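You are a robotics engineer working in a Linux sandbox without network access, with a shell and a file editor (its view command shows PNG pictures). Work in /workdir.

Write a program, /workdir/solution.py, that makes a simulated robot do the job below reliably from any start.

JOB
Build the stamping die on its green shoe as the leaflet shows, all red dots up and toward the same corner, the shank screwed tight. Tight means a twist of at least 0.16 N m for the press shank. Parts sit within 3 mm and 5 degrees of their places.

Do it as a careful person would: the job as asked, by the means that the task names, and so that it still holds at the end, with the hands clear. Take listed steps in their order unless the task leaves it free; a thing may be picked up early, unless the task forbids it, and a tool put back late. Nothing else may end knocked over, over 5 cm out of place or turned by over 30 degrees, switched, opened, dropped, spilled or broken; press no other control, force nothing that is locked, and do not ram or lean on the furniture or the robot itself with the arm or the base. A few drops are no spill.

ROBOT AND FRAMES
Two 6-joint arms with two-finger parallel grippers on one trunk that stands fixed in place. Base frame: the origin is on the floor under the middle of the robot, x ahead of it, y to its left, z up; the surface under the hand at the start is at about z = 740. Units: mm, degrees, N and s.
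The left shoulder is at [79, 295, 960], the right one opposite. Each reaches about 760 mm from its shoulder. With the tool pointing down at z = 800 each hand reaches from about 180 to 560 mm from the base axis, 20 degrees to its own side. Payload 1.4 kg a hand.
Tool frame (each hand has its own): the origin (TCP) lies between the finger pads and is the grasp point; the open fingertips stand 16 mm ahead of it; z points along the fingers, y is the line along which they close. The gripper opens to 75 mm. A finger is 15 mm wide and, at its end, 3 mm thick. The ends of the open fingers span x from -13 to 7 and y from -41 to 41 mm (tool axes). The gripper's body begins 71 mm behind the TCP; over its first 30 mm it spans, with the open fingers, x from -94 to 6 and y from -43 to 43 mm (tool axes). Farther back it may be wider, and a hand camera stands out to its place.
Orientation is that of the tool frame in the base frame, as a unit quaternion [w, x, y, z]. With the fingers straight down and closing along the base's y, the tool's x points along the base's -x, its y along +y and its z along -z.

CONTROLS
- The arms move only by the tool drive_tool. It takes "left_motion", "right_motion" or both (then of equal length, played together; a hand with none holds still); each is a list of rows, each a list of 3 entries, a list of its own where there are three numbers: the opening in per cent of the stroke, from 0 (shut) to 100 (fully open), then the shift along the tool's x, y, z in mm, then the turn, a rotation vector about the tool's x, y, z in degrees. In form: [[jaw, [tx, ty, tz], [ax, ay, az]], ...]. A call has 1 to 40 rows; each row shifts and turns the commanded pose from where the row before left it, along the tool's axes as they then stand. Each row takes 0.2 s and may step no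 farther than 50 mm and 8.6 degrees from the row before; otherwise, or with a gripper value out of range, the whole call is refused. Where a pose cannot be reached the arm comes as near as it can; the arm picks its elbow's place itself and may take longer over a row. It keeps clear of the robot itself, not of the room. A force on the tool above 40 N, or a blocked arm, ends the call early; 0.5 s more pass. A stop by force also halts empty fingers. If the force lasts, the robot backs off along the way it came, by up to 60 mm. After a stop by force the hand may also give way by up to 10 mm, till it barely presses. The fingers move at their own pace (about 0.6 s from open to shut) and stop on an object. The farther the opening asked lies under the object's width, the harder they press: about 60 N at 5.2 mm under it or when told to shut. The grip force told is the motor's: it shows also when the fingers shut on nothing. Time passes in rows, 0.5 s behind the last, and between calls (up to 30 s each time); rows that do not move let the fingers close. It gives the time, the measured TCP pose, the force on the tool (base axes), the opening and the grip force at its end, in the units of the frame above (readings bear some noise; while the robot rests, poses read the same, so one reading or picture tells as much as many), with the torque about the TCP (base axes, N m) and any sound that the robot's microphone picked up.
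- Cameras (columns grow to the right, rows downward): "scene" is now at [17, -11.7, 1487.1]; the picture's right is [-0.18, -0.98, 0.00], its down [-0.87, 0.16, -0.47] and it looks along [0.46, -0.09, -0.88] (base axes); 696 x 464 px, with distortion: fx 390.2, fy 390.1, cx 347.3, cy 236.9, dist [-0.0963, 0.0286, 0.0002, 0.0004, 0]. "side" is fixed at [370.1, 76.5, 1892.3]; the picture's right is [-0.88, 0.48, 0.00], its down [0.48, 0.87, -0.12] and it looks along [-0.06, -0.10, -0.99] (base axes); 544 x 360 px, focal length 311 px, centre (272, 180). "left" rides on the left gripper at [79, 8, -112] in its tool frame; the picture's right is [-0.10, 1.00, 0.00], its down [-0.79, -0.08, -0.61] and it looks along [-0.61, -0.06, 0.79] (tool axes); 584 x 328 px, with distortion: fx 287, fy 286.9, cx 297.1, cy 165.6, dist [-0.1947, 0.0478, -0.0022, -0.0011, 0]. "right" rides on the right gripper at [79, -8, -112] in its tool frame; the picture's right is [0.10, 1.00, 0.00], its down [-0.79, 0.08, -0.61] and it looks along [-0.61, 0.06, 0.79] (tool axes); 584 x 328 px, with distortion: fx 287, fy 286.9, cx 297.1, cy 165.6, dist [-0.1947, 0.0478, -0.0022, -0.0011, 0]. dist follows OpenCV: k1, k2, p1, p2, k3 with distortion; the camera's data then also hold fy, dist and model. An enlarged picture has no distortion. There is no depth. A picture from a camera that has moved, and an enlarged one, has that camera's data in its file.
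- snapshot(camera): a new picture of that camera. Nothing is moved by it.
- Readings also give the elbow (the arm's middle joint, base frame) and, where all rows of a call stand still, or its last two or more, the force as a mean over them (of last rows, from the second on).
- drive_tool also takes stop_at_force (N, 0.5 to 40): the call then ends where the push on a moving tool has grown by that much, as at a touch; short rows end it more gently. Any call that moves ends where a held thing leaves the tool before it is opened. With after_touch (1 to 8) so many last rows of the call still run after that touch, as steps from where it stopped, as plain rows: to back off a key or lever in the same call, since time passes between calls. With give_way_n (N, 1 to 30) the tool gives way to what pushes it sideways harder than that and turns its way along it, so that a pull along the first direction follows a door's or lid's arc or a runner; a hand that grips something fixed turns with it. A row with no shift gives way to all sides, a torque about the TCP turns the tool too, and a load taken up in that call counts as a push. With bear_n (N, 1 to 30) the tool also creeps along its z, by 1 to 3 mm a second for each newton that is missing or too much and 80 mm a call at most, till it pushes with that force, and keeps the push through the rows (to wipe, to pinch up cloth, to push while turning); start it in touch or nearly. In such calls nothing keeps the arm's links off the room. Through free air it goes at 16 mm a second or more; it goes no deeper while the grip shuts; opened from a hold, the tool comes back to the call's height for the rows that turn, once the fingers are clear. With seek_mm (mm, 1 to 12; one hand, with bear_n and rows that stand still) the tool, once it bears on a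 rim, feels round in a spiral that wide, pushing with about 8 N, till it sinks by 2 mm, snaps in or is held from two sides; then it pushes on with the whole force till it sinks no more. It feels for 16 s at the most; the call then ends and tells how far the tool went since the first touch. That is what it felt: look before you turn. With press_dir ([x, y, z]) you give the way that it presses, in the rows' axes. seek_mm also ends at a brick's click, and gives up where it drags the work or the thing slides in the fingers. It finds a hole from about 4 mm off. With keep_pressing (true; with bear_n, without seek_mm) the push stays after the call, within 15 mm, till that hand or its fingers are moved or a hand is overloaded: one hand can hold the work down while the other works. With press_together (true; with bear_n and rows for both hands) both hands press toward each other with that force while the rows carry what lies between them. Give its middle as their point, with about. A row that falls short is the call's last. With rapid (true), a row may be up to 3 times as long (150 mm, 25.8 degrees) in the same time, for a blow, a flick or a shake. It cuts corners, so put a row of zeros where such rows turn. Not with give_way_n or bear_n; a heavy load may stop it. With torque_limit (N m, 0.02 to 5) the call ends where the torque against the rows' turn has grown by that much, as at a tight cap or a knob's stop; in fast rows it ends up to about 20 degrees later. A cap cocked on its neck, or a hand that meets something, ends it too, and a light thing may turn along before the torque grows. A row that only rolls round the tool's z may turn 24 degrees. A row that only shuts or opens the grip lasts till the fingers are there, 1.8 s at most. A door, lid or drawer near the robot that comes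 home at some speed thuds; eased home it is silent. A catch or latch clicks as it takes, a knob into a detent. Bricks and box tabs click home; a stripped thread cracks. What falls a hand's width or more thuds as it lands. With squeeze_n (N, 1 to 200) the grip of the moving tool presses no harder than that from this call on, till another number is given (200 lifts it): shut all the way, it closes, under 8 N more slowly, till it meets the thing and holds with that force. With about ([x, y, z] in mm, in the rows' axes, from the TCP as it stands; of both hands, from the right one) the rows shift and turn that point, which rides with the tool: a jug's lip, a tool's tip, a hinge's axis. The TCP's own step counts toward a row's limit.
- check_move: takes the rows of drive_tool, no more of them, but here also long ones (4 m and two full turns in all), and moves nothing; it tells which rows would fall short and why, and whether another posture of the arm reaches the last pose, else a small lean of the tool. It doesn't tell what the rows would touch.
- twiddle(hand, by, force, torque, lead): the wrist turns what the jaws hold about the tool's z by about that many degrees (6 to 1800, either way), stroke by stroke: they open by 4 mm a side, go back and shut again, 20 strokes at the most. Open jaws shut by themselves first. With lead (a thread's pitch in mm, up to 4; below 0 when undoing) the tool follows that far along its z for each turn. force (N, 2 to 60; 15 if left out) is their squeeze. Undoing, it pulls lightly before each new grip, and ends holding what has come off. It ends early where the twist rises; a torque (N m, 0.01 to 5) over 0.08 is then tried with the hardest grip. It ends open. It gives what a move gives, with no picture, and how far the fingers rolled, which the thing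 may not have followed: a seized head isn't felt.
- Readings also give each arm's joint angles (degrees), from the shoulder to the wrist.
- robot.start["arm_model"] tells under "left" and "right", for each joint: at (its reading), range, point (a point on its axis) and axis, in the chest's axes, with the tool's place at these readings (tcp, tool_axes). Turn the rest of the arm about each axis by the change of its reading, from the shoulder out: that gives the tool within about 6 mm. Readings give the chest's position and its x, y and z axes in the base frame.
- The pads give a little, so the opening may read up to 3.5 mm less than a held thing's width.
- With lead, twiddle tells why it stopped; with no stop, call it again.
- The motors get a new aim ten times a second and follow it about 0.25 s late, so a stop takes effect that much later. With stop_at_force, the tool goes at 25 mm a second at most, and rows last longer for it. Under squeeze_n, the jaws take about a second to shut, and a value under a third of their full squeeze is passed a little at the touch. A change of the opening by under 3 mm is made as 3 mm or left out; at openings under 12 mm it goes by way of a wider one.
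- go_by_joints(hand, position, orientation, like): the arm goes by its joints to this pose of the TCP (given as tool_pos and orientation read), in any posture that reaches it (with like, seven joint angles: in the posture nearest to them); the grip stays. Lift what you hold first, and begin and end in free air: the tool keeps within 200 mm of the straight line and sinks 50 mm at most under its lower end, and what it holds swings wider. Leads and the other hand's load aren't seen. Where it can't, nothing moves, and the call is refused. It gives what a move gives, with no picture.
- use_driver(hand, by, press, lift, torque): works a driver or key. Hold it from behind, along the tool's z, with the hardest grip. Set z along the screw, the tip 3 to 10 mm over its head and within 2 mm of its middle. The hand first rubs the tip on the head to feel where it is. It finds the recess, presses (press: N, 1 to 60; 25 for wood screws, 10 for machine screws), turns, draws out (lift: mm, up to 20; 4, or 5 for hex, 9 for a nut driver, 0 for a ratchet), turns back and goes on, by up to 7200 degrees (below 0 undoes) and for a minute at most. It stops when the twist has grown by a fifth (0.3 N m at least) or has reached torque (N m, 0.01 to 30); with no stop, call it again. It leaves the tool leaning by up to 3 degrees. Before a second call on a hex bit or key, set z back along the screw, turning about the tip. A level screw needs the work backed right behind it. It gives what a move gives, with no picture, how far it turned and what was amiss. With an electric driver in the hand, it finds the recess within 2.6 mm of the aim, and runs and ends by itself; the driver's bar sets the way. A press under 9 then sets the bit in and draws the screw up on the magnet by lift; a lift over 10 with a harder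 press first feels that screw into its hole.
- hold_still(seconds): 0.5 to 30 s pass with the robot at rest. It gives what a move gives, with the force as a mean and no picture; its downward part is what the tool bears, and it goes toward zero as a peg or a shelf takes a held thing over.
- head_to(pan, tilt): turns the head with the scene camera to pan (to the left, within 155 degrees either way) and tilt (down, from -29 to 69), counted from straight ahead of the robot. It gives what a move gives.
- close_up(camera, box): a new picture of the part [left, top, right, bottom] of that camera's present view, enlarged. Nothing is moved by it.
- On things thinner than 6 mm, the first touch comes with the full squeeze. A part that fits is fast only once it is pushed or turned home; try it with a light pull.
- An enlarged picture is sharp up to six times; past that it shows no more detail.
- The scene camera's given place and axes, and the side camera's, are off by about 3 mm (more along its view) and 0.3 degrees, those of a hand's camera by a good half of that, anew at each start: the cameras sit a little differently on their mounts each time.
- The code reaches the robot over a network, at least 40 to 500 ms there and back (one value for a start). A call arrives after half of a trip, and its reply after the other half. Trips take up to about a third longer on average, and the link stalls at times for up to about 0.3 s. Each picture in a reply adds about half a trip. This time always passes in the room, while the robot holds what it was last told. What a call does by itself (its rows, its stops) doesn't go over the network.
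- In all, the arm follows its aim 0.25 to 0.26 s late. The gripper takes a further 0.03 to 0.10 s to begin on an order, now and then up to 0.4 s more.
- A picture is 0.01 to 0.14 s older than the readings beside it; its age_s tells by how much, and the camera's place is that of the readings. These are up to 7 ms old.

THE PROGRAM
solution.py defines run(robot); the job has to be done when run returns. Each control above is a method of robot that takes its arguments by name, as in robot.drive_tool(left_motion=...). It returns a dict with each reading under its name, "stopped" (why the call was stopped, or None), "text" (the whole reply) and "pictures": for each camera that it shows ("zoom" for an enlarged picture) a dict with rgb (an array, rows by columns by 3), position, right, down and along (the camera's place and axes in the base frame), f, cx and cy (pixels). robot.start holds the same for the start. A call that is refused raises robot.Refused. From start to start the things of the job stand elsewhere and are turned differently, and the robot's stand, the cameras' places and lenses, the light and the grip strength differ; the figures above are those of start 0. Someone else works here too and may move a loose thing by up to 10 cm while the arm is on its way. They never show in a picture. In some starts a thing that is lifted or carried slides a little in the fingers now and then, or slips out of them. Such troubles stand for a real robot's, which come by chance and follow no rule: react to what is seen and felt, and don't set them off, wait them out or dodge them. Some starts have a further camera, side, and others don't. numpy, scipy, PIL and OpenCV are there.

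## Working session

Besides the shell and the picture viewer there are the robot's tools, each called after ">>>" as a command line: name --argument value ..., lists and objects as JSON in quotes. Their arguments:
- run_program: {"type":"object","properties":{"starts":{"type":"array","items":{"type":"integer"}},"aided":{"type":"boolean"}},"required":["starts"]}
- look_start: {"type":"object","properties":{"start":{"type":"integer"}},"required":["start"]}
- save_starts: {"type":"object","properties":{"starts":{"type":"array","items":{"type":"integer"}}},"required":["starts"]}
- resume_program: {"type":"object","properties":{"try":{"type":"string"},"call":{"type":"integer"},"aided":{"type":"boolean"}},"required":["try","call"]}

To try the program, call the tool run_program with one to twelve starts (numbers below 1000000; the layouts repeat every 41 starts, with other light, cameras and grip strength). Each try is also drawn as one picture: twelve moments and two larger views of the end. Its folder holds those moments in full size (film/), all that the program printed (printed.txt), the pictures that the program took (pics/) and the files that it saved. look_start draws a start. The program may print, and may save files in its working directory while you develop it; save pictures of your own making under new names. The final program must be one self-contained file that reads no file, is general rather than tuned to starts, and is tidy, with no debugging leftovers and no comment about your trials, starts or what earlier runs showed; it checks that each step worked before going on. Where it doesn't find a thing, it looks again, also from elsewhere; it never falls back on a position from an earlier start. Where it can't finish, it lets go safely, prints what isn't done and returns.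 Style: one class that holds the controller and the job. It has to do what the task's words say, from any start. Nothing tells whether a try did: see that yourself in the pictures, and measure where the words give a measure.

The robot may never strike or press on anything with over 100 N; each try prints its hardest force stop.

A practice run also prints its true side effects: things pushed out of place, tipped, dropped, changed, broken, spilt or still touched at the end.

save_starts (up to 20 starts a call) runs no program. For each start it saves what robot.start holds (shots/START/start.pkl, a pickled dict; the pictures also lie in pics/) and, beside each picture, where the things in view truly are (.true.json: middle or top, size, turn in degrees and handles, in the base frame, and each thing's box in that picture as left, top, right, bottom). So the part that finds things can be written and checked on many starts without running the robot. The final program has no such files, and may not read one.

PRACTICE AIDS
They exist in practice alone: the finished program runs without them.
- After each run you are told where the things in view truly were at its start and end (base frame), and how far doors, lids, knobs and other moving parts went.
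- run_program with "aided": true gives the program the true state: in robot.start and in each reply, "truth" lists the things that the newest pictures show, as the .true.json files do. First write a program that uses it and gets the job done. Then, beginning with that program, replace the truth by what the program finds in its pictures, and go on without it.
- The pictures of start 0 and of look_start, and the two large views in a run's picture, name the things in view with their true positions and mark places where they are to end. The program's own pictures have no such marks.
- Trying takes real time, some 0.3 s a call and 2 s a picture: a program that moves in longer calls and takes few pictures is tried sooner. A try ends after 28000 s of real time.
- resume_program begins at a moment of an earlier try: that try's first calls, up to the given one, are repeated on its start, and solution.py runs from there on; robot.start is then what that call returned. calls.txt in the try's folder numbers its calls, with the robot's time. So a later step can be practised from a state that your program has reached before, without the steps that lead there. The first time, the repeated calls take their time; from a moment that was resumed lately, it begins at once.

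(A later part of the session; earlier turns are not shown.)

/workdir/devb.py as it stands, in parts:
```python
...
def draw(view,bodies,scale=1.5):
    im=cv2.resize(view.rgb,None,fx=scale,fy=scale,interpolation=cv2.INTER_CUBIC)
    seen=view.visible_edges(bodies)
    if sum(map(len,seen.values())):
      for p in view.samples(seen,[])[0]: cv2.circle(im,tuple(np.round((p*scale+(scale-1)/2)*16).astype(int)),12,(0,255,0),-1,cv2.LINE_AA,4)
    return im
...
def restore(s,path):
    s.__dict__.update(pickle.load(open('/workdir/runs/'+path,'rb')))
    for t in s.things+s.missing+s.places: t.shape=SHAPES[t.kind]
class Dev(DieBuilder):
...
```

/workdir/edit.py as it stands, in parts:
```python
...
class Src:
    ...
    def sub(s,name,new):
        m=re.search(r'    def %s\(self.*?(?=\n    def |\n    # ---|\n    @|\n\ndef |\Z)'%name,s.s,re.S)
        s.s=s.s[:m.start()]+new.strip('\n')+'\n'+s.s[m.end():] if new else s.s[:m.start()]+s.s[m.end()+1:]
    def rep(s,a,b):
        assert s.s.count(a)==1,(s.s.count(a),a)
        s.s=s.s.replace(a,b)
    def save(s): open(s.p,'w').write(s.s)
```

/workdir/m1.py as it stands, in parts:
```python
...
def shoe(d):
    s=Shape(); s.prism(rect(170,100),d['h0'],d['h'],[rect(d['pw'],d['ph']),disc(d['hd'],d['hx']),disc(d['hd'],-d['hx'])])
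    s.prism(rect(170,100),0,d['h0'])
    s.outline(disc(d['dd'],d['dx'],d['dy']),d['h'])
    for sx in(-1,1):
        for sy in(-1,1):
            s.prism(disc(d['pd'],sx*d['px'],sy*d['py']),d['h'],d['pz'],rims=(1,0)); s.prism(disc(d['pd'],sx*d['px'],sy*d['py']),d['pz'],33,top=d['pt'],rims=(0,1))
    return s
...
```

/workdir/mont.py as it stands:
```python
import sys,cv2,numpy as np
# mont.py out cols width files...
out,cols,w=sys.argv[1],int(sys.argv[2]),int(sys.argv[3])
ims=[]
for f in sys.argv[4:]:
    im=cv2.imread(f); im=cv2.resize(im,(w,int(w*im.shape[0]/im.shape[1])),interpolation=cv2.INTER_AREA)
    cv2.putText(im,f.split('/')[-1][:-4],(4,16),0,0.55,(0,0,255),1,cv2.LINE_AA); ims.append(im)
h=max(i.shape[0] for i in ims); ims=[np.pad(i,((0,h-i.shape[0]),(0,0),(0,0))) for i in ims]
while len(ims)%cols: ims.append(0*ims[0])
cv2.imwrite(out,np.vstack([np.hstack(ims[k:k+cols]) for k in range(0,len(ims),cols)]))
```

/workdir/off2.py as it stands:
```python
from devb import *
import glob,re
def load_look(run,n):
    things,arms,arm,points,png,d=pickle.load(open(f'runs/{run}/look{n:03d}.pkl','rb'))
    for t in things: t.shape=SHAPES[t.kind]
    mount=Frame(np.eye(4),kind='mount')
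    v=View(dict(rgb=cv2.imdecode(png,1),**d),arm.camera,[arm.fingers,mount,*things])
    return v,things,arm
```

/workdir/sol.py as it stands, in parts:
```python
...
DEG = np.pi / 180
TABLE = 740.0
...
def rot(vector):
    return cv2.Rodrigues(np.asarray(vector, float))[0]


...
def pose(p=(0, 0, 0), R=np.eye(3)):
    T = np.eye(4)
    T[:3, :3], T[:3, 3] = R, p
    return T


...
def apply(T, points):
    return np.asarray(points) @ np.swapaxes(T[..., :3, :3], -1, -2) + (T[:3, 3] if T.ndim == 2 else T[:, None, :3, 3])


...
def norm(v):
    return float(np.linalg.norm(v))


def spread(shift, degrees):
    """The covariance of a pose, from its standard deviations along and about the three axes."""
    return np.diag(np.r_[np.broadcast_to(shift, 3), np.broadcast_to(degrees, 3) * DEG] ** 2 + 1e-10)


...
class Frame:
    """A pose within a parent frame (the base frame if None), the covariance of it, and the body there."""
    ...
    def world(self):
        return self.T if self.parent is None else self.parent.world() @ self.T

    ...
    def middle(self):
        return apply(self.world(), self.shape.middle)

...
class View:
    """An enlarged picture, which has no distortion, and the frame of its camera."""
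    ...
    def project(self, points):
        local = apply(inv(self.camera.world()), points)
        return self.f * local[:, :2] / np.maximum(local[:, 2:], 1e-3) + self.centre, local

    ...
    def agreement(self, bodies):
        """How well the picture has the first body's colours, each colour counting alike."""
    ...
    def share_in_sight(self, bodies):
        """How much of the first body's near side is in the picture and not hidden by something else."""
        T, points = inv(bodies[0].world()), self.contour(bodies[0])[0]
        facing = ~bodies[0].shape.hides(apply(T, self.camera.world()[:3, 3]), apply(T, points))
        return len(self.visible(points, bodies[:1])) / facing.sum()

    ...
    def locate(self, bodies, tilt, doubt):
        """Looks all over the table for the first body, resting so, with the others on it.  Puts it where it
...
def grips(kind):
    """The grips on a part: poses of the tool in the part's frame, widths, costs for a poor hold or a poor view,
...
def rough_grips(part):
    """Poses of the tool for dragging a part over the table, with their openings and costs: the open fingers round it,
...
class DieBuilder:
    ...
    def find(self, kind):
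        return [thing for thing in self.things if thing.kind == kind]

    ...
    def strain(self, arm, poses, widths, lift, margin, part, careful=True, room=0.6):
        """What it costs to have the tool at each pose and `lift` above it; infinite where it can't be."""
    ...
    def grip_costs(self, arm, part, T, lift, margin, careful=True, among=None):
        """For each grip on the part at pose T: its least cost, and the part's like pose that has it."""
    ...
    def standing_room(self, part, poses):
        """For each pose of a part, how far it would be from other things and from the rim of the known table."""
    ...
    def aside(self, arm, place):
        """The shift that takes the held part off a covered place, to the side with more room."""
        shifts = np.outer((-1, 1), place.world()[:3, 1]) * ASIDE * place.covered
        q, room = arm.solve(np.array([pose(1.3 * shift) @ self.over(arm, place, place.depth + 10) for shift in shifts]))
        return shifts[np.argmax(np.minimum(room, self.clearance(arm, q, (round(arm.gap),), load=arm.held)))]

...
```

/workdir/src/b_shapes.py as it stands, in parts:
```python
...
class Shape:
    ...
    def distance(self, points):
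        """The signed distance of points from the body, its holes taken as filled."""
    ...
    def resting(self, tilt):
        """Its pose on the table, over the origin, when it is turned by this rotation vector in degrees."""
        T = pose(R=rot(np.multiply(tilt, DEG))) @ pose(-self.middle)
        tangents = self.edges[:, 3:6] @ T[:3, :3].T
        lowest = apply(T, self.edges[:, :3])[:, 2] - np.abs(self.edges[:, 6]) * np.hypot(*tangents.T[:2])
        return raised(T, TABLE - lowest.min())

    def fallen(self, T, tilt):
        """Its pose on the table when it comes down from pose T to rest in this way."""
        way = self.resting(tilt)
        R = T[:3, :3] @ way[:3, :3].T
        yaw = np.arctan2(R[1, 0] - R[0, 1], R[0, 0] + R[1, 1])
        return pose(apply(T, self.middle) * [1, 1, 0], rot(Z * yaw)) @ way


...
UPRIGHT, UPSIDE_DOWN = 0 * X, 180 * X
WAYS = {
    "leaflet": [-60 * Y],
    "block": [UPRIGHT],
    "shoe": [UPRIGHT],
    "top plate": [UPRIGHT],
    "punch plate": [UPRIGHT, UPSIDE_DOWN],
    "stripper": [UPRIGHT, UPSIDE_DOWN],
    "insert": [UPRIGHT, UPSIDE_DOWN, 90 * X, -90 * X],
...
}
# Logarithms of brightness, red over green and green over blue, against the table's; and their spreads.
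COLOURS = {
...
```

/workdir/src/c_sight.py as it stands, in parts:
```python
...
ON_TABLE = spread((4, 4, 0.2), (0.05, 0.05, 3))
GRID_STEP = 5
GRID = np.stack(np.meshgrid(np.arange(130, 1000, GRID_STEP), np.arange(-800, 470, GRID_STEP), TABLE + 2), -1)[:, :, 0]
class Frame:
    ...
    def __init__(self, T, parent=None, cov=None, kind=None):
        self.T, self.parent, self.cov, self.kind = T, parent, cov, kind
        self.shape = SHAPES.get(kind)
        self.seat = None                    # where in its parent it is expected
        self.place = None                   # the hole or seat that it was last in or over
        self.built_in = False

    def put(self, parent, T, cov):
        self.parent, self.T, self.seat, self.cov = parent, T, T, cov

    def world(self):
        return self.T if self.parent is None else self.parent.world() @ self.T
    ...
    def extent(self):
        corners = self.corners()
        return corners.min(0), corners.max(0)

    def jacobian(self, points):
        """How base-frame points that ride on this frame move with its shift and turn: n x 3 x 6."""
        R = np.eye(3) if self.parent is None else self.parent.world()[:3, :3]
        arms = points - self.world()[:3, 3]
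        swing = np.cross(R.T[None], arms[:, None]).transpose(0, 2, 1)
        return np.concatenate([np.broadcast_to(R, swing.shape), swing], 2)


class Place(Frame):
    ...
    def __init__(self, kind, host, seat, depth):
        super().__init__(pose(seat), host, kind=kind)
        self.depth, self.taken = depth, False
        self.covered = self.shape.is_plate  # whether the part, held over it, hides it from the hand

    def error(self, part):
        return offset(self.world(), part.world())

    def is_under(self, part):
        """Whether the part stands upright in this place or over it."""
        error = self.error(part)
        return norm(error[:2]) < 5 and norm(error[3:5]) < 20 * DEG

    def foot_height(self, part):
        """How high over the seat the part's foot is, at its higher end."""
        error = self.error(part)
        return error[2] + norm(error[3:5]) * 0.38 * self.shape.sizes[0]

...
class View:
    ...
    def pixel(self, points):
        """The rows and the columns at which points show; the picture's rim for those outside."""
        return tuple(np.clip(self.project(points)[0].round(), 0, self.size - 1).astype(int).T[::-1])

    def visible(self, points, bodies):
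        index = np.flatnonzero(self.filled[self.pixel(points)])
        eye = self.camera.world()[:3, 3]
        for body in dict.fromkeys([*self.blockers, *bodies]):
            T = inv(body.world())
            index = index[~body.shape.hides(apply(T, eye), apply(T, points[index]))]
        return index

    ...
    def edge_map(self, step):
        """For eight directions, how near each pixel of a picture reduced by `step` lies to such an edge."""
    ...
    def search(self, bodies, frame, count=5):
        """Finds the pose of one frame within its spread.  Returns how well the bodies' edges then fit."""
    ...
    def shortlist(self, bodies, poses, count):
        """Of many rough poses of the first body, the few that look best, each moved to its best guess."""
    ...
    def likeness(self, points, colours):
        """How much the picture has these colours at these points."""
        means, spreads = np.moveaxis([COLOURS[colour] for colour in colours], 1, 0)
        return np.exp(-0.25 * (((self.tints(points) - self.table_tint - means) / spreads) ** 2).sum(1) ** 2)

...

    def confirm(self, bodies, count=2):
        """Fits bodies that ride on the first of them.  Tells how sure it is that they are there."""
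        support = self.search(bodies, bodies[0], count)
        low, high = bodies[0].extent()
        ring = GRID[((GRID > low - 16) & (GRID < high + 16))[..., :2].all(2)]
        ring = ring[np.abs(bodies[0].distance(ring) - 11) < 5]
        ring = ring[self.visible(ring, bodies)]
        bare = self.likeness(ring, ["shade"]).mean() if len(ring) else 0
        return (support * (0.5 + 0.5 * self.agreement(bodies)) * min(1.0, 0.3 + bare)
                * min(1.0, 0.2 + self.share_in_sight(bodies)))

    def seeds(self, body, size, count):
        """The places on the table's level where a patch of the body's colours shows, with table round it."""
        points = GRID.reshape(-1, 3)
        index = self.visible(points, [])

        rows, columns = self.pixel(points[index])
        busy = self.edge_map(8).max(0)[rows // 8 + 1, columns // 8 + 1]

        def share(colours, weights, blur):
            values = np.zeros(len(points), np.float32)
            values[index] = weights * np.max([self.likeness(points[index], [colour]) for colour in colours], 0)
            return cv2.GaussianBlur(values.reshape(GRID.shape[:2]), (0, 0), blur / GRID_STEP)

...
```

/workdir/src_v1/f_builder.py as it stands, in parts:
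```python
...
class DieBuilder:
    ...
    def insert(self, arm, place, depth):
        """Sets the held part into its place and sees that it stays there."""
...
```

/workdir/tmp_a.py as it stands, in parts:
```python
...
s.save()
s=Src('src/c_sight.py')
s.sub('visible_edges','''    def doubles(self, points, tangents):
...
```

View /tmp/m.png

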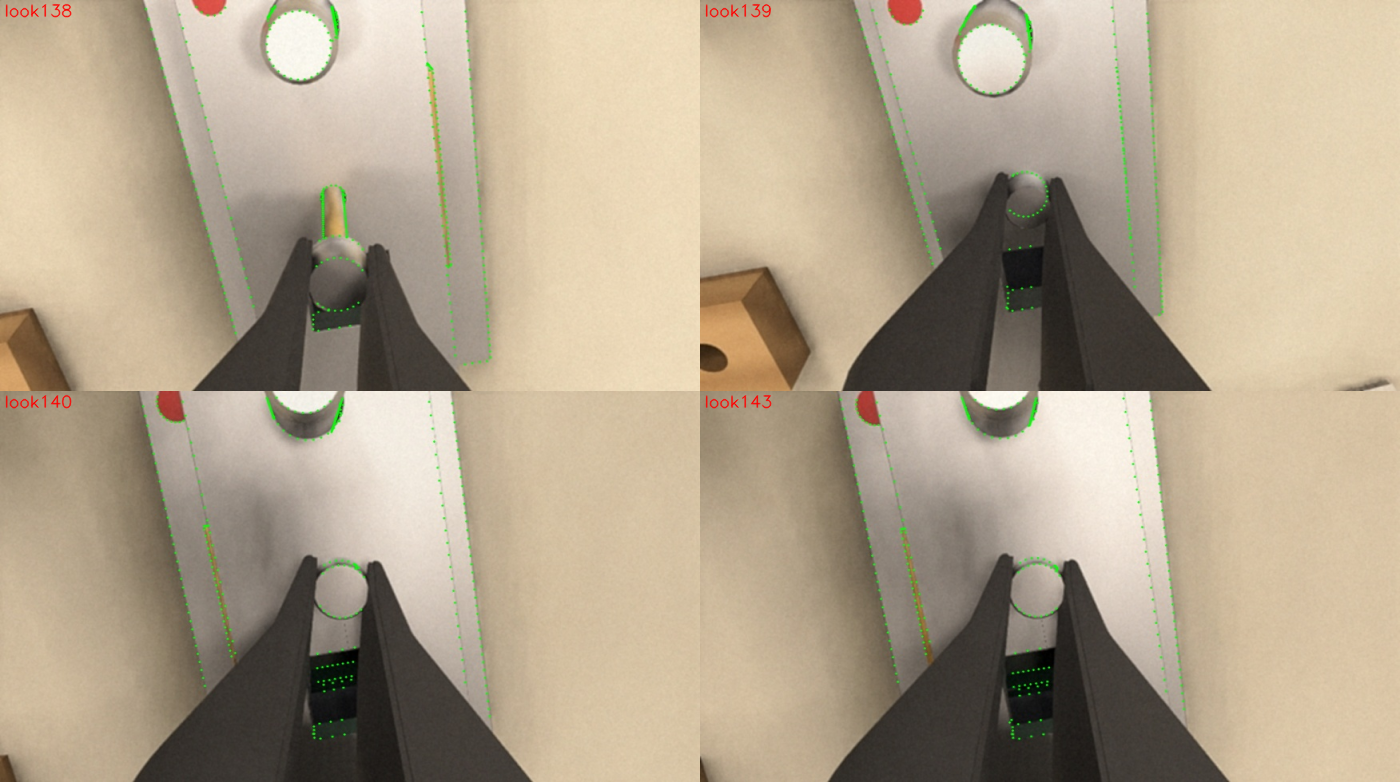

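```bash
cd /workdir && n=$(grep -n "SETBACK out of reach" runs/045_start61/log.txt | cut -d: -f1); sed -n $((n-14)),$((n+3))p runs/045_start61/log.txt | cut -c1-170; echo ......; n=$(grep -n "SETBACK the spring doesn" runs/045_start61/log.txt | cut -d: -f1); sed -n $((n-95)),$((n+1))p runs/045_start61/log.txt | grep -E "error|hold|SETB|plan" | cut -c1-120 | tail -44
```

```text
  39.1    . l 31 miss [-1.08 0.93 1.00 | -0.32 0.04 -0.27] F [-1.2, 1.7, -0.9] Tz 0.01 gap 74.90 0.10 
  39.1   look 3 punch plate [0.86 0.86 0.98] f 296 rel [-4.95 -2.59 2.71 | 2.94 -2.71 5.32] 
  42.4    . l 8 miss [-1.31 -0.45 0.88 | 0.08 -0.15 -0.05] F [-0.1, 1.3, -0.3] Tz 0.01 gap 74.90 0.10 
  42.4   look 4 stripper [0.83 0.83 0.7 ] f 424 rel [4.49 -8.84 -4.06 | -0.45 -0.35 2.31] 
  47.6    . l 17 miss [1.17 -0.14 -0.46 | 0.27 -0.04 -0.12] F [-2.0, 1.1, 0.1] Tz 0.01 gap 74.90 0.10 
  47.6   look 5 insert [0.84 0.84 0.88] f 428 rel [6.19 -3.80 -2.47 | 0.45 0.67 2.08] 
  50.1    . l 4 miss [-0.02 0.22 -0.22 | 0.00 -0.02 0.14] F [0.6, -0.8, 1.0] Tz -0.01 gap 74.90 0.00 
  50.1   look 6 insert [0.84 0.84 0.76] f 488 rel [1.53 -1.36 -0.39 | 0.28 0.12 -0.18] 
  52.5    . l 3 miss [-0.99 0.16 -0.67 | 0.05 0.14 -0.04] F [2.5, -1.9, -0.1] Tz -0.01 gap 74.90 0.10 
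  52.5   look 7 insert [0.84 0.84 0.77] f 531 rel [2.11 -3.30 -2.16 | -0.32 -0.23 0.04] 
  54.9    . l 3 miss [-3.05 1.34 -3.57 | 0.31 0.84 -0.01] F [3.4, -1.2, -0.4] Tz 0.01 gap 74.90 0.10 
  54.9   look 8 insert [0.8  0.8  0.76] f 567 rel [-1.53 2.08 5.37 | 1.08 0.86 0.07] 
  57.9    . l 6 miss [3.98 -1.09 3.02 | -0.53 -0.91 0.13] F [1.0, -1.1, 0.1] Tz 0.02 gap 74.90 0.10 
  57.9   look 9 insert [0.82 0.82 0.84] f 523 rel [6.21 -8.02 -4.52 | -0.92 -0.82 -0.16] 
  57.9 SETBACK out of reach
  57.9 MARK recover 28
  66.0    . l 31 miss [-0.66 -1.57 -2.51 | -0.51 -0.09 -0.54] F [-0.5, -0.5, -0.5] Tz -0.01 gap 74.90 0.00 
  66.0 MARK insert 38
......
 486.8 error [1.61 -2.37 74.40 | -0.20 -0.22 0.05]
 488.9   hold 115 spring 0.77 [0.04 -0.01 0.00 | -0.01 0.31 0.00]
 488.9 error [-0.45 -1.34 75.89 | -0.72 0.03 -0.35]
 491.0   hold 116 spring 0.77 [-0.00 0.01 -0.02 | 0.04 -0.03 -0.02]
 491.0 error [0.28 0.90 75.79 | 0.19 0.09 0.03]
 494.2   hold 117 spring 0.77 [-0.03 -0.01 -0.01 | -0.06 -0.15 0.02]
 494.2 error [-1.03 2.40 71.61 | 0.90 -0.01 0.01]
 503.7   hold 118 spring 0.76 [0.02 0.00 0.01 | 0.03 0.04 -0.01]
 503.7 error [-0.51 2.99 71.55 | 1.21 -0.38 -0.18]
 507.6   hold 119 spring 0.76 [-0.01 -0.00 0.00 | 0.03 -0.11 -0.01]
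 507.6 error [1.87 -0.47 74.48 | -0.03 -0.16 0.15]
 509.8   hold 120 spring 0.78 [0.01 0.00 -0.00 | -0.01 0.04 0.01]
 509.8 error [-0.23 -0.02 73.73 | -0.15 0.09 0.17]
 512.7   hold 121 spring 0.75 [-0.02 -0.00 0.03 | -0.02 0.08 0.01]
 512.7 error [-1.22 0.29 71.96 | 0.13 -0.25 -0.02]
 522.4   hold 122 spring 0.77 [0.01 0.01 -0.02 | 0.06 0.04 -0.03]
 522.4 error [-0.83 0.55 71.91 | 0.42 -0.26 -0.46]
 526.4   hold 123 spring 0.76 [-0.02 -0.01 -0.00 | -0.01 -0.00 0.01]
 526.4 error [1.21 -1.78 76.15 | -0.29 -0.19 -0.14]
 528.4   hold 124 spring 0.76 [-0.01 0.01 -0.01 | 0.01 -0.22 -0.00]
 528.4 error [0.07 -1.56 73.76 | -0.14 0.28 -0.02]
 530.5   hold 125 spring 0.76 [0.03 -0.02 -0.00 | -0.06 0.21 0.03]
 530.5 error [1.13 -0.63 75.51 | -0.30 0.13 -0.08]
 532.5   hold 126 spring 0.77 [-0.04 -0.01 -0.02 | 0.03 -0.10 -0.01]
 532.5 error [-1.14 0.02 74.24 | 0.14 0.14 -0.04]
 535.5   hold 127 spring 0.77 [0.03 0.02 0.02 | -0.03 -0.06 0.01]
 535.5 error [-0.84 0.90 71.82 | 0.28 -0.19 0.02]
 545.1   hold 128 spring 0.77 [-0.02 -0.01 -0.00 | -0.00 -0.02 0.00]
 545.1 error [-0.79 1.39 71.83 | 0.56 -0.46 -0.18]
 549.0   hold 129 spring 0.77 [0.00 -0.00 0.00 | 0.03 0.03 -0.01]
 549.0 error [1.14 -0.15 74.94 | -0.09 -0.02 -0.04]
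 551.1   hold 130 spring 0.77 [-0.02 -0.01 -0.01 | -0.02 -0.05 0.01]
 551.1 error [0.05 -0.44 74.00 | 0.00 0.17 -0.04]
 554.0   hold 131 spring 0.77 [0.05 0.01 0.01 | 0.02 0.06 -0.01]
 554.0 error [-0.15 0.38 71.75 | 0.01 0.08 -0.01]
 563.4   hold 132 spring 0.77 [-0.01 0.00 0.00 | -0.02 -0.01 0.01]
 563.4 error [-0.47 1.69 71.66 | 0.22 -0.09 0.19]
 567.6   hold 133 spring 0.76 [-0.03 -0.00 -0.02 | 0.04 -0.13 -0.02]
 567.6 error [0.89 0.31 75.36 | 0.13 -0.06 0.22]
 570.6   hold 134 spring 0.77 [0.04 -0.00 0.01 | 0.02 0.18 -0.01]
 570.6 error [-0.59 0.47 71.78 | -0.00 -0.19 0.03]
 580.1   hold 135 spring 0.77 [-0.01 0.00 -0.01 | -0.00 -0.02 0.00]
 580.1 error [-0.59 1.40 71.75 | 0.26 -0.12 -0.30]
 583.0 SETBACK the spring doesn't go in
```

```bash
cd /workdir && export OMP_NUM_THREADS=1; grep -n "MARK punch plate" runs/045_start106/log.txt | head -2; cat pl.py | head -30; cat > t_106.py <<'E'
from devb import *
import sys
b=DieBuilder.__new__(DieBuilder); restore(b,sys.argv[1])
part=b.find(sys.argv[2])[0]
print(part.world().round(2))
for t in b.things: print(t.kind,t.middle().round(0),t.parent and t.parent.kind)
for arm in b.arms:
    c=b.grip_costs(arm,part,part.world(),50,5)[0]; c2=b.grip_costs(arm,part,part.world(),50,5,False)[0]
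    print(arm.name,arm.looks,arm.errors[:6]/DEG,arm.errors[12:15],c.min(),c2.min(),np.isfinite(c2).sum())
    poses,widths,awk=rough_grips(part)
    p=awk+b.strain(arm,poses,widths,50,0,None,room=1.5); print(' rough',np.isfinite(p).sum(),p.min())
T=part.world()
ways = np.repeat([rot(Z * k * 30 * DEG) @ X for k in range(12)], 3, 0) * np.tile([40, 75, 110], 12)[:, None]
sweeps = np.array([pose(s * way) @ T for way in ways for s in np.linspace(0.2, 1, 5)])
room=b.standing_room(part, sweeps).reshape(len(ways), -1).min(1)
costs=grips(part.kind)[2]
for w,r in zip(ways,room): print(w.round(0),round(r,1),[ (costs + b.grip_costs(arm, part, pose(w) @ T, 50, 5)[0]).min().round(1) for arm in b.arms])
E
```

```text
369: 402.6 MARK punch plate 263
374: 420.7 MARK punch plate 273
import sys,time
from devb import *
def load(run,n):
    b=Dev.__new__(Dev); restore(b,f'{run}/state{n}.pkl'); b.note=lambda *a:0
    return b
def diag(b,place):
    goal=place.world()
    for part in [p for p in b.find(place.kind) if not p.built_in]:
        print(part.kind,part.middle(),'z axis',part.world()[:3,2],'x',part.world()[:3,0])
        for arm in b.arms:
            a=b.grip_costs(arm,part,part.world(),50,5,False)[0]; c=b.grip_costs(arm,part,part.world(),50,5)[0]
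            print(' ',arm.name,'grips',len(a),'reach',np.isfinite(a).sum(),round(a.min(),1),'clear',np.isfinite(c).sum(),round(c.min(),1), 'errs',(arm.errors[:6]/DEG).round(1),arm.errors[12:15].round())
        a=b.grip_costs(b.right,part,goal,place.depth+15,3,False)[0]; c=b.grip_costs(b.right,part,goal,place.depth+15,3)[0]
        print('  goal reach',np.isfinite(a).sum(),round(a.min(),1),'clear',np.isfinite(c).sum(),round(c.min(),1))
        t=time.time(); sp=b.free_spots(part); print('  spots',len(sp),time.time()-t)
if __name__=='__main__':
    for run,n in [('026_start54',239),('026_start42',373),('026_start43',145),('026_start45',321),('026_start45',425),('026_start52',392),('026_start53',475),('026_start55',173),('026_start57',411)]:
        b=load(run,n); place=[p for p in b.places if not p.taken][0]
        if place.kind=='shank': place=b.stand
        print('==',run,n,place.kind); diag(b,place)
```

```bash
cd /workdir && export OMP_NUM_THREADS=1; python3 t_106.py 045_start106/state273.pkl "punch plate"; python3 mont.py /tmp/m.png 2 700 runs/045_start61/look{120,121,131,134}.jpg
```

```text
[[  0.75  -0.66   0.   249.76]
 [ -0.66  -0.75  -0.    -3.57]
 [  0.     0.    -1.   752.08]
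 [  0.     0.     0.     1.  ]]
leaflet [ 669. -265.  868.] None
block [ 454. -425.  755.] None
pillar [ 348. -270.  802.] shoe
pillar [ 348. -153.  802.] shoe
round punch [ 454. -450.  776.] block
shoe [ 348. -212.  756.] None
top plate [505. 125. 749.] None
punch plate [250.  -4. 746.] None
stripper [ 348. -212.  782.] shoe
insert [ 348. -213.  764.] shoe
square punch [ 518. -411.  769.] None
guide [ 377. -212.  771.] shoe
guide [ 319. -212.  771.] shoe
spring [ 348. -270.  802.] shoe
spring [ 349. -155.  804.] shoe
rest [ 333. -497.  745.] None
shank [ 226. -244.  754.] None
right 78 [-0.21  0.52 -0.76 -2.19 -1.03 -0.98] [-6.   -1.62  1.88] inf 1.2645445432932056 74
 rough 366 0.05555555555555553
left 6 [ 0.72 -0.36  1.13  3.04  0.88  0.63] [20.5  -8.79 -1.74] inf 2.266706215946206 27
 rough 253 0.11805555555553046
[40.  0.  0.] 30.0 [np.float64(inf), np.float64(inf)]
[75.  0.  0.] 30.0 [np.float64(inf), np.float64(inf)]
[110.   0.   0.] 30.0 [np.float64(inf), np.float64(inf)]
[35. 20.  0.] 30.0 [np.float64(inf), np.float64(inf)]
[65. 37.  0.] 30.0 [np.float64(inf), np.float64(inf)]
[95. 55.  0.] 30.0 [np.float64(inf), np.float64(inf)]
[20. 35.  0.] 28.6 [np.float64(inf), np.float64(inf)]
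[38. 65.  0.] 30.0 [np.float64(inf), np.float64(inf)]
[55. 95.  0.] 30.0 [np.float64(inf), np.float64(inf)]
[ 0. 40.  0.] 22.8 [np.float64(inf), np.float64(inf)]
[ 0. 75.  0.] 20.9 [np.float64(inf), np.float64(inf)]
[  0. 110.   0.] 19.0 [np.float64(inf), np.float64(inf)]
[-20.  35.   0.] 3.1 [np.float64(inf), np.float64(inf)]
[-37.  65.   0.] -16.0 [np.float64(inf), np.float64(inf)]
[-55.  95.   0.] -35.1 [np.float64(inf), np.float64(inf)]
[-35.  20.   0.] -10.7 [np.float64(inf), np.float64(inf)]
[-65.  37.   0.] -41.9 [np.float64(inf), np.float64(inf)]
[-95.  55.   0.] -73.1 [np.float64(inf), np.float64(inf)]
[-40.   0.   0.] -15.0 [np.float64(inf), np.float64(inf)]
[-75.   0.   0.] -50.0 [np.float64(inf), np.float64(inf)]
[-110.    0.    0.] -85.0 [np.float64(inf), np.float64(inf)]
[-35. -20.   0.] -9.2 [np.float64(inf), np.float64(inf)]
[-65. -38.   0.] -39.2 [np.float64(inf), np.float64(inf)]
[-95. -55.   0.] -69.1 [np.float64(inf), np.float64(inf)]
[-20. -35.   0.] 5.7 [np.float64(inf), np.float64(inf)]
[-38. -65.   0.] -11.1 [np.float64(inf), np.float64(inf)]
[-55. -95.   0.] -28.0 [np.float64(inf), np.float64(inf)]
[ -0. -40.   0.] 15.8 [np.float64(inf), np.float64(inf)]
[ -0. -75.   0.] -1.7 [np.float64(inf), np.float64(inf)]
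[  -0. -110.    0.] -4.8 [np.float64(inf), np.float64(inf)]
[ 20. -35.   0.] 17.6 [np.float64(inf), np.float64(inf)]
[ 38. -65.   0.] -4.8 [np.float64(inf), np.float64(inf)]
[ 55. -95.   0.] -4.8 [np.float64(inf), np.float64(inf)]
[ 35. -20.   0.] 30.0 [np.float64(inf), np.float64(inf)]
[ 65. -38.   0.] 14.9 [np.float64(inf), np.float64(inf)]
[ 95. -55.   0.] -2.5 [np.float64(inf), np.float64(inf)]
```

View /tmp/m.png

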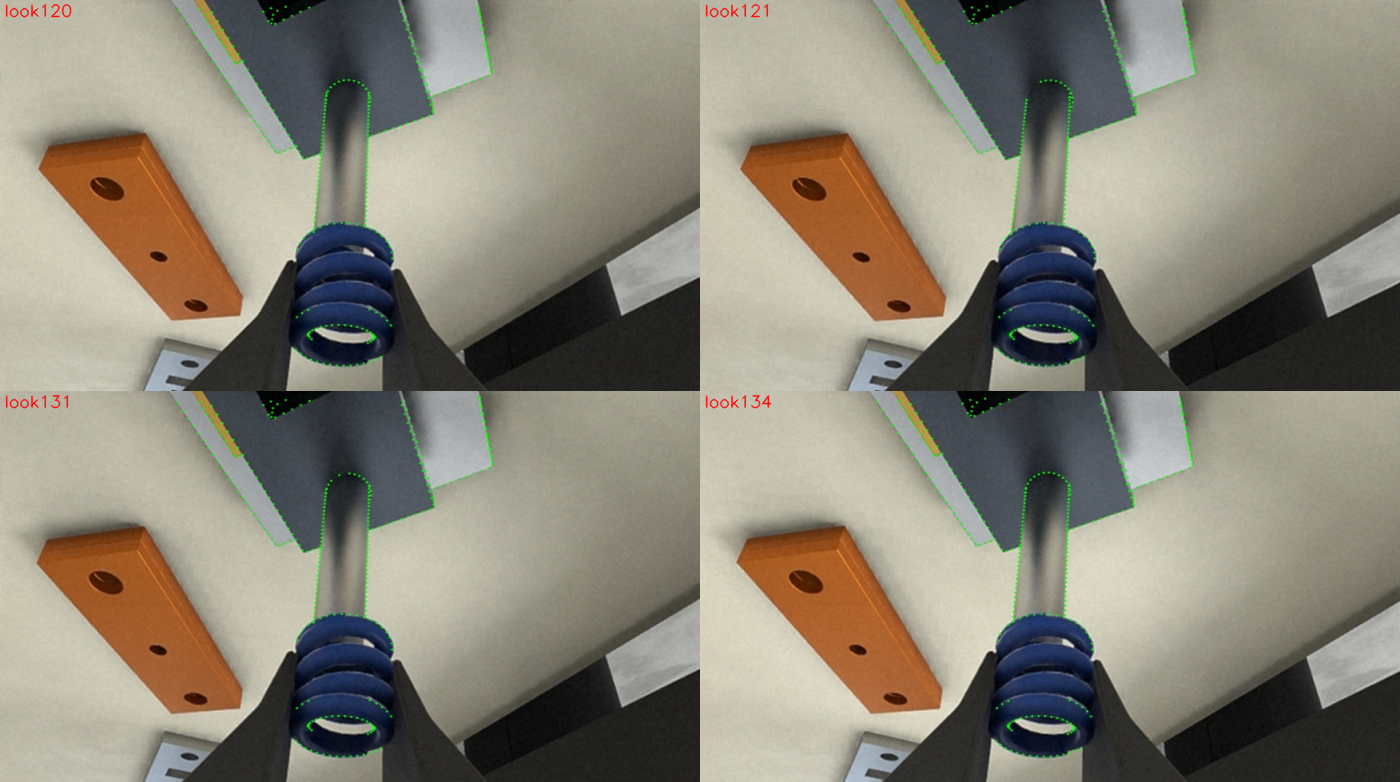

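```bash
cd /workdir && export OMP_NUM_THREADS=1; cp -r src src_v5; cat edit.py; cat >> off2.py <<'E'
def load_over(run,state,over):
    b=Dev.__new__(Dev); restore(b,f'{run}/state{state}.pkl'); b.note=lambda *a:print(*a)
    rgb=np.ascontiguousarray(cv2.imread(f'runs/{run}/over{over}.png')[...,::-1])
    return b,View(dict(rgb=rgb,f=1000,cx=1000,cy=620),Frame(b.head),[b.mount,*b.things])
E
cat > t_a.py <<'E'
from off2 import *
for run,st,ov in [('045_start62',314,325),('045_start69',276,287)]:
    b,v=load_over(run,st,ov)
    for root in b.missing:
        for tilt in WAYS[root.kind]: print(run,root.kind,tilt,round(v.locate([root],tilt,0),2),root.middle())
b,v=load_over('045_start106',14,14)
p=b.find('punch plate')[0]; v.blockers=[x for x in v.blockers if x is not p]
for tilt in WAYS[p.kind]:
    print(tilt,round(v.locate([p],tilt,0),2),p.middle(),p.T[:3,0],v.agreement([p]),v.share_in_sight([p]))
    im=draw(v,[p],2); c=(v.project(p.middle()[None])[0][0]*2).astype(int); cv2.imwrite(f'/tmp/p{int(tilt[0])}.png',im[c[1]-200:c[1]+200,c[0]-300:c[0]+300,::-1])
E
python3 t_a.py; python3 mont.py /tmp/m.png 2 600 /tmp/p0.png /tmp/p180.png
```

```text
import re
class Src:
    def __init__(s,p): s.p=p; s.s=open(p).read()
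    def sub(s,name,new):
        m=re.search(r'    def %s\(self.*?(?=\n    def |\n    # ---|\n    @|\n\ndef |\Z)'%name,s.s,re.S)
        s.s=s.s[:m.start()]+new.strip('\n')+'\n'+s.s[m.end():] if new else s.s[:m.start()]+s.s[m.end()+1:]
    def rep(s,a,b):
        assert s.s.count(a)==1,(s.s.count(a),a)
        s.s=s.s.replace(a,b)
    def save(s): open(s.p,'w').write(s.s)
045_start62 spring [0. 0. 0.] 0.58 [ 537.2 -194.7  756. ]
045_start62 spring [90.  0.  0.] 0.42 [ 539.56 -195.41  754.2 ]
045_start69 spring [0. 0. 0.] 0.39 [ 565.61 -315.36  756.  ]
045_start69 spring [90.  0.  0.] 0.36 [ 563.31 -311.    754.2 ]
[0. 0. 0.] 0.56 [249.76  -3.57 746.  ] [ 0.75 -0.66  0.  ] 0.4692886612503595 0.8940568475452196
[180.   0.   0.] 0.75 [249.77  -3.56 746.  ] [ 0.75 -0.66  0.  ] 0.9379193522822735 0.9164420485175202
```

View /tmp/m.png

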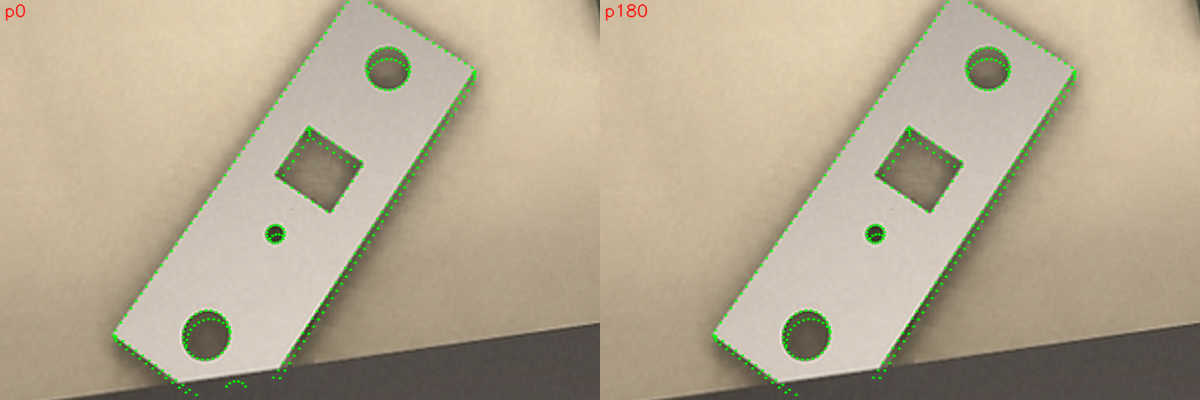

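```bash
cd /workdir && export OMP_NUM_THREADS=1; cat > /tmp/e1.py <<'E'
import sys; sys.path.insert(0,'/workdir')
from edit import Src
b=Src('src/b_shapes.py')
b.rep('''    "punch plate": [UPRIGHT, UPSIDE_DOWN],
    "stripper": [UPRIGHT, UPSIDE_DOWN],''','''    "punch plate": [UPRIGHT],
    "stripper": [UPRIGHT],''')
b.rep('''    def fallen(self, T, tilt):''','''    def is_round(self):
        return all(box[2] for box in self.boxes)

    def colours(self):
        return {colour for _, colour in self.spots}

    def any_turns(self):
        """Rotations of it, some 20 degrees apart, in all the ways that it could lean."""
        found = []
        for tilt in np.arange(0, 61 if self.is_plate else 181, 20) * DEG:
            yaws = np.linspace(0, 2 * np.pi, max(1, round(18 * np.sin(tilt))), endpoint=False)
            spins = np.arange(0, 1 if self.is_round() else 360 if "red" in self.colours() else 180, 20) * DEG
            found += [rot(Z * yaw) @ rot(X * tilt) @ rot(Z * spin) for yaw in yaws for spin in spins]
        return found

    def fallen(self, T, tilt):''')
b.save()
c=Src('src/c_sight.py')
c.rep('''GRID_STEP = 5''','''ASKEW = spread(4, 5)
GRID_STEP = 5''')
c.rep('''        self.built_in = False

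    def put''','''        self.built_in = False
        self.askew = False                  # whether it leans on other things or lies on them
        self.last_seen = None               # where it was when it got lost
        self.refuted = []                   # the poses at which a closer look didn't find it

    def put''')
c.rep('''    def jacobian(self, points):''','''    def is_near(self, T):
        """Whether a pose has the body in about the same place, with its axis about the same way."""
        return norm(apply(T, self.shape.middle) - self.middle()) < 12 and abs(T[:3, 2] @ self.world()[:3, 2]) > 0.95

    def jacobian(self, points):''')
c.rep('''        self.covered = self.shape.is_plate  # whether the part, held over it, hides it from the hand

''','''        self.covered = self.shape.is_plate  # whether the part, held over it, hides it from the hand
        self.nudge = np.zeros(3)            # how far beside its measured position it is felt for

    def world(self):
        return pose(self.nudge) @ super().world()

''')
c.rep('''    def foot_height(self, part):''','''    def holds_fast(self, part):
        """Whether the part is in so deep that it can't swing aside."""
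        return self.is_under(part) and self.error(part)[2] < self.depth - 12

    def foot_height(self, part):''')
c.sub('confirm','''
    def confirm(self, bodies, count=2):
        """Fits bodies that ride on the first of them.  Tells how sure it is that they are there."""
        support = self.search(bodies, bodies[0], count)
        low, high = bodies[0].extent()
        ring = GRID[((GRID > low - 16) & (GRID < high + 16))[..., :2].all(2)]
        ring = ring[np.abs(bodies[0].distance(ring) - 11) < 5]
        ring = ring[self.visible(ring, bodies)]
        bare = 1 if bodies[0].askew else self.likeness(ring, ["shade"]).mean() if len(ring) else 0
        return (support * (0.5 + 0.5 * self.agreement(bodies)) * min(1.0, 0.3 + bare)
                * min(1.0, 0.2 + self.share_in_sight(bodies)))

    def best_fit(self, bodies, guesses):
        """Puts the first body at the best fit near any of these poses, and tells how good that is."""
        root = bodies[0]
        fits = [(0.0, root.T)]
        for root.T in guesses:
            score = self.confirm(bodies) - 0.1 * min(2, sum(map(root.is_near, root.refuted)))
            if all(other.distance(root.middle()) > 0 for other in self.blockers):
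                fits.append((score, root.T))
        score, root.T = max(fits, key=lambda fit: fit[0])
        return score
''')
c.sub('seeds','''
    def seeds(self, body, count):
        """The places on the table's level where a patch of the body's colours shows: with table round it, or, if
        the body is askew, beside or in front of known things of other colours."""
        def blurred(index, values, width):
            layer = np.zeros(len(points), np.float32)
            layer[index] = values
            return cv2.GaussianBlur(layer.reshape(GRID.shape[:2]), (0, 0), width / GRID_STEP)

        points, colours = GRID.reshape(-1, 3), body.shape.colours()
        size = np.sqrt(np.sort(body.shape.sizes)[1:].prod())
        index = free = self.visible(points, [])
        setting = blurred(free, self.likeness(points[free], ["table"]), size / 2 + 10)
        if body.askew:
            sparse = copy.copy(self)
            sparse.blockers = [other for other in self.blockers
                               if other.kind not in HOSTS or other.shape.colours() & colours - {"red"}]
            index = sparse.visible(points, [])
            setting = np.minimum(5 * blurred(np.setdiff1d(index, free), 1, size / 2 + 10), 1)
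        rows, columns = self.pixel(points[index])
        busy = self.edge_map(8).max(0)[rows // 8 + 1, columns // 8 + 1]
        alike = np.max([self.likeness(points[index], [colour]) for colour in colours], 0)
        patches = blurred(index, busy * alike, size / 3.5) * np.sqrt(setting)
        peaks = (patches > 0.03) & (patches == cv2.dilate(patches, np.ones((int(size / GRID_STEP) | 1,) * 2)))
        return GRID[peaks][np.argsort(-patches[peaks])[:count]]
''')
c.sub('locate','''
    def toward_eye(self, points, heights):
        """The points at these heights that show where the given ones do."""
        eye = self.camera.world()[:3, 3]
        return points + (eye - points) * (heights - points[..., 2:]) / (eye[2] - points[..., 2:])

    def locate(self, bodies, tilt, doubt):
        """Looks all over the table for the first body, resting so, with the others on it.  Puts it where it
        fits best and tells how well."""
        root = bodies[0]
        root.T = way = root.shape.resting(tilt)
        reach = root.shape.sizes.max() / 9 + 4
        root.askew, root.cov = False, spread((reach, reach, 0.1), (0.05, 0.05, 4))
        places = self.toward_eye(self.seeds(root, 5), root.middle()[2])
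        yaws = np.arange(0, 1 if root.shape.is_round() and abs(way[2, 2]) > 0.9 else 360, 15) * DEG
        guesses = self.shortlist(bodies, [pose(p * [1, 1, 0], rot(Z * yaw)) @ way for p in places for yaw in yaws], 6)
        root.cov = ON_TABLE + doubt
        score = self.best_fit(bodies, guesses)
        root.T = root.shape.fallen(root.T, tilt)
        return score

    def relief(self):
        """How high the known things stand over each point of the grid."""
        tops = np.full(GRID.shape[:2], TABLE)
        for body in self.blockers:
            inside = body.distance(GRID * [1, 1, 0] + Z * body.middle()[2]) < 0
            tops[inside] = np.maximum(tops[inside], body.extent()[1][2])
        return tops

    def landing(self, body, point, R, relief):
        """The pose, turned so, in which a body that shows at this point comes to lie on the table or on known things."""
        middles = self.toward_eye(point, TABLE + np.arange(160, 0, -3)[:, None])
        points = middles[:, None] + (body.shape.edges[::4, :3] - body.shape.middle) @ R.T
        cells = np.clip((points[..., :2] - GRID[0, 0, :2]) / GRID_STEP + 0.5, 0, np.array(relief.shape[::-1]) - 1).astype(int)
        sunk = (points[..., 2] < relief[cells[..., 1], cells[..., 0]]).mean(1)
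        stuck = (sunk > 0.2) | (points[..., 2].min(1) < TABLE + 2)
        return pose(middles[np.argmax(np.r_[stuck[1:], True])], R) @ pose(-body.shape.middle)

    def locate_askew(self, body):
        """Looks for a body that leans on known things or lies on them.  Puts it where it fits best and tells how well."""
        body.askew, relief = True, self.relief()
        reach = body.shape.sizes.max() / 9 + 3
        body.cov = spread((reach, reach, 0.1), 6)
        poses = [self.landing(body, seed, R, relief) for seed in self.seeds(body, 3) for R in body.shape.any_turns()]
        guesses = self.shortlist([body], poses, 20)
        body.cov = spread((4, 4, 0.1), 7)
        self.best_fit([body], guesses)
        return self.best_fit([body], [self.landing(body, body.middle(), body.T[:3, :3], relief)])
''')
c.save()
b=Src('src/b_shapes.py')
b.rep('''# Logarithms of brightness''','''HOSTS = set(WAYS) - {"leaflet"}          # what a dropped part may come to lie on
# Logarithms of brightness''')
b.save()
E
python3 /tmp/e1.py && python3 build.py && cat > t_a.py <<'E'
from off2 import *
def upgrade(b):
    for t in b.things+b.missing+[b.mount]:
        for k,v in dict(askew=False,last_seen=None,refuted=[]).items(): t.__dict__.setdefault(k,v)
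ims=[]
for run,st,ov in [('045_start62',314,325),('045_start69',276,287)]:
    b,v=load_over(run,st,ov); upgrade(b)
    for root in b.missing:
        for tilt in WAYS[root.kind]: print(run,root.kind,tilt,round(v.locate([root],tilt,0),2),root.middle())
        t=time.time(); print('askew',v.locate_askew(root),root.middle(),root.T[:3,2],time.time()-t, b.shoe.middle(), b.find('block')[0].middle())
        im=draw(v,[root],4); c=(v.project(root.middle()[None])[0][0]*4).astype(int); cv2.imwrite(f'/tmp/p{ov}.png',im[c[1]-200:c[1]+200,c[0]-300:c[0]+300,::-1])
E
python3 t_a.py;  python3 mont.py /tmp/m.png 2 600 /tmp/p325.png /tmp/p287.png
```

```text
2084 lines
045_start62 spring [0. 0. 0.] 0.58 [ 537.2 -194.7  756. ]
045_start62 spring [90.  0.  0.] 0.42 [ 539.56 -195.41  754.2 ]
askew 0.6678984904324887 [ 534.78 -193.98  758.99] [-0.29 -0.01 -0.96] 1.3244993686676025 [ 464.55 -213.81  758.11] [ 558.63 -444.09  756.86]
045_start69 spring [0. 0. 0.] 0.39 [ 565.61 -315.36  756.  ]
045_start69 spring [90.  0.  0.] 0.36 [ 563.31 -311.    754.2 ]
askew 0.6898772045088576 [ 559.46 -309.95  761.76] [-0.58  0.51 -0.63] 1.1116867065429688 [ 454.43 -125.8   755.66] [ 599.95 -432.1   754.88]
```

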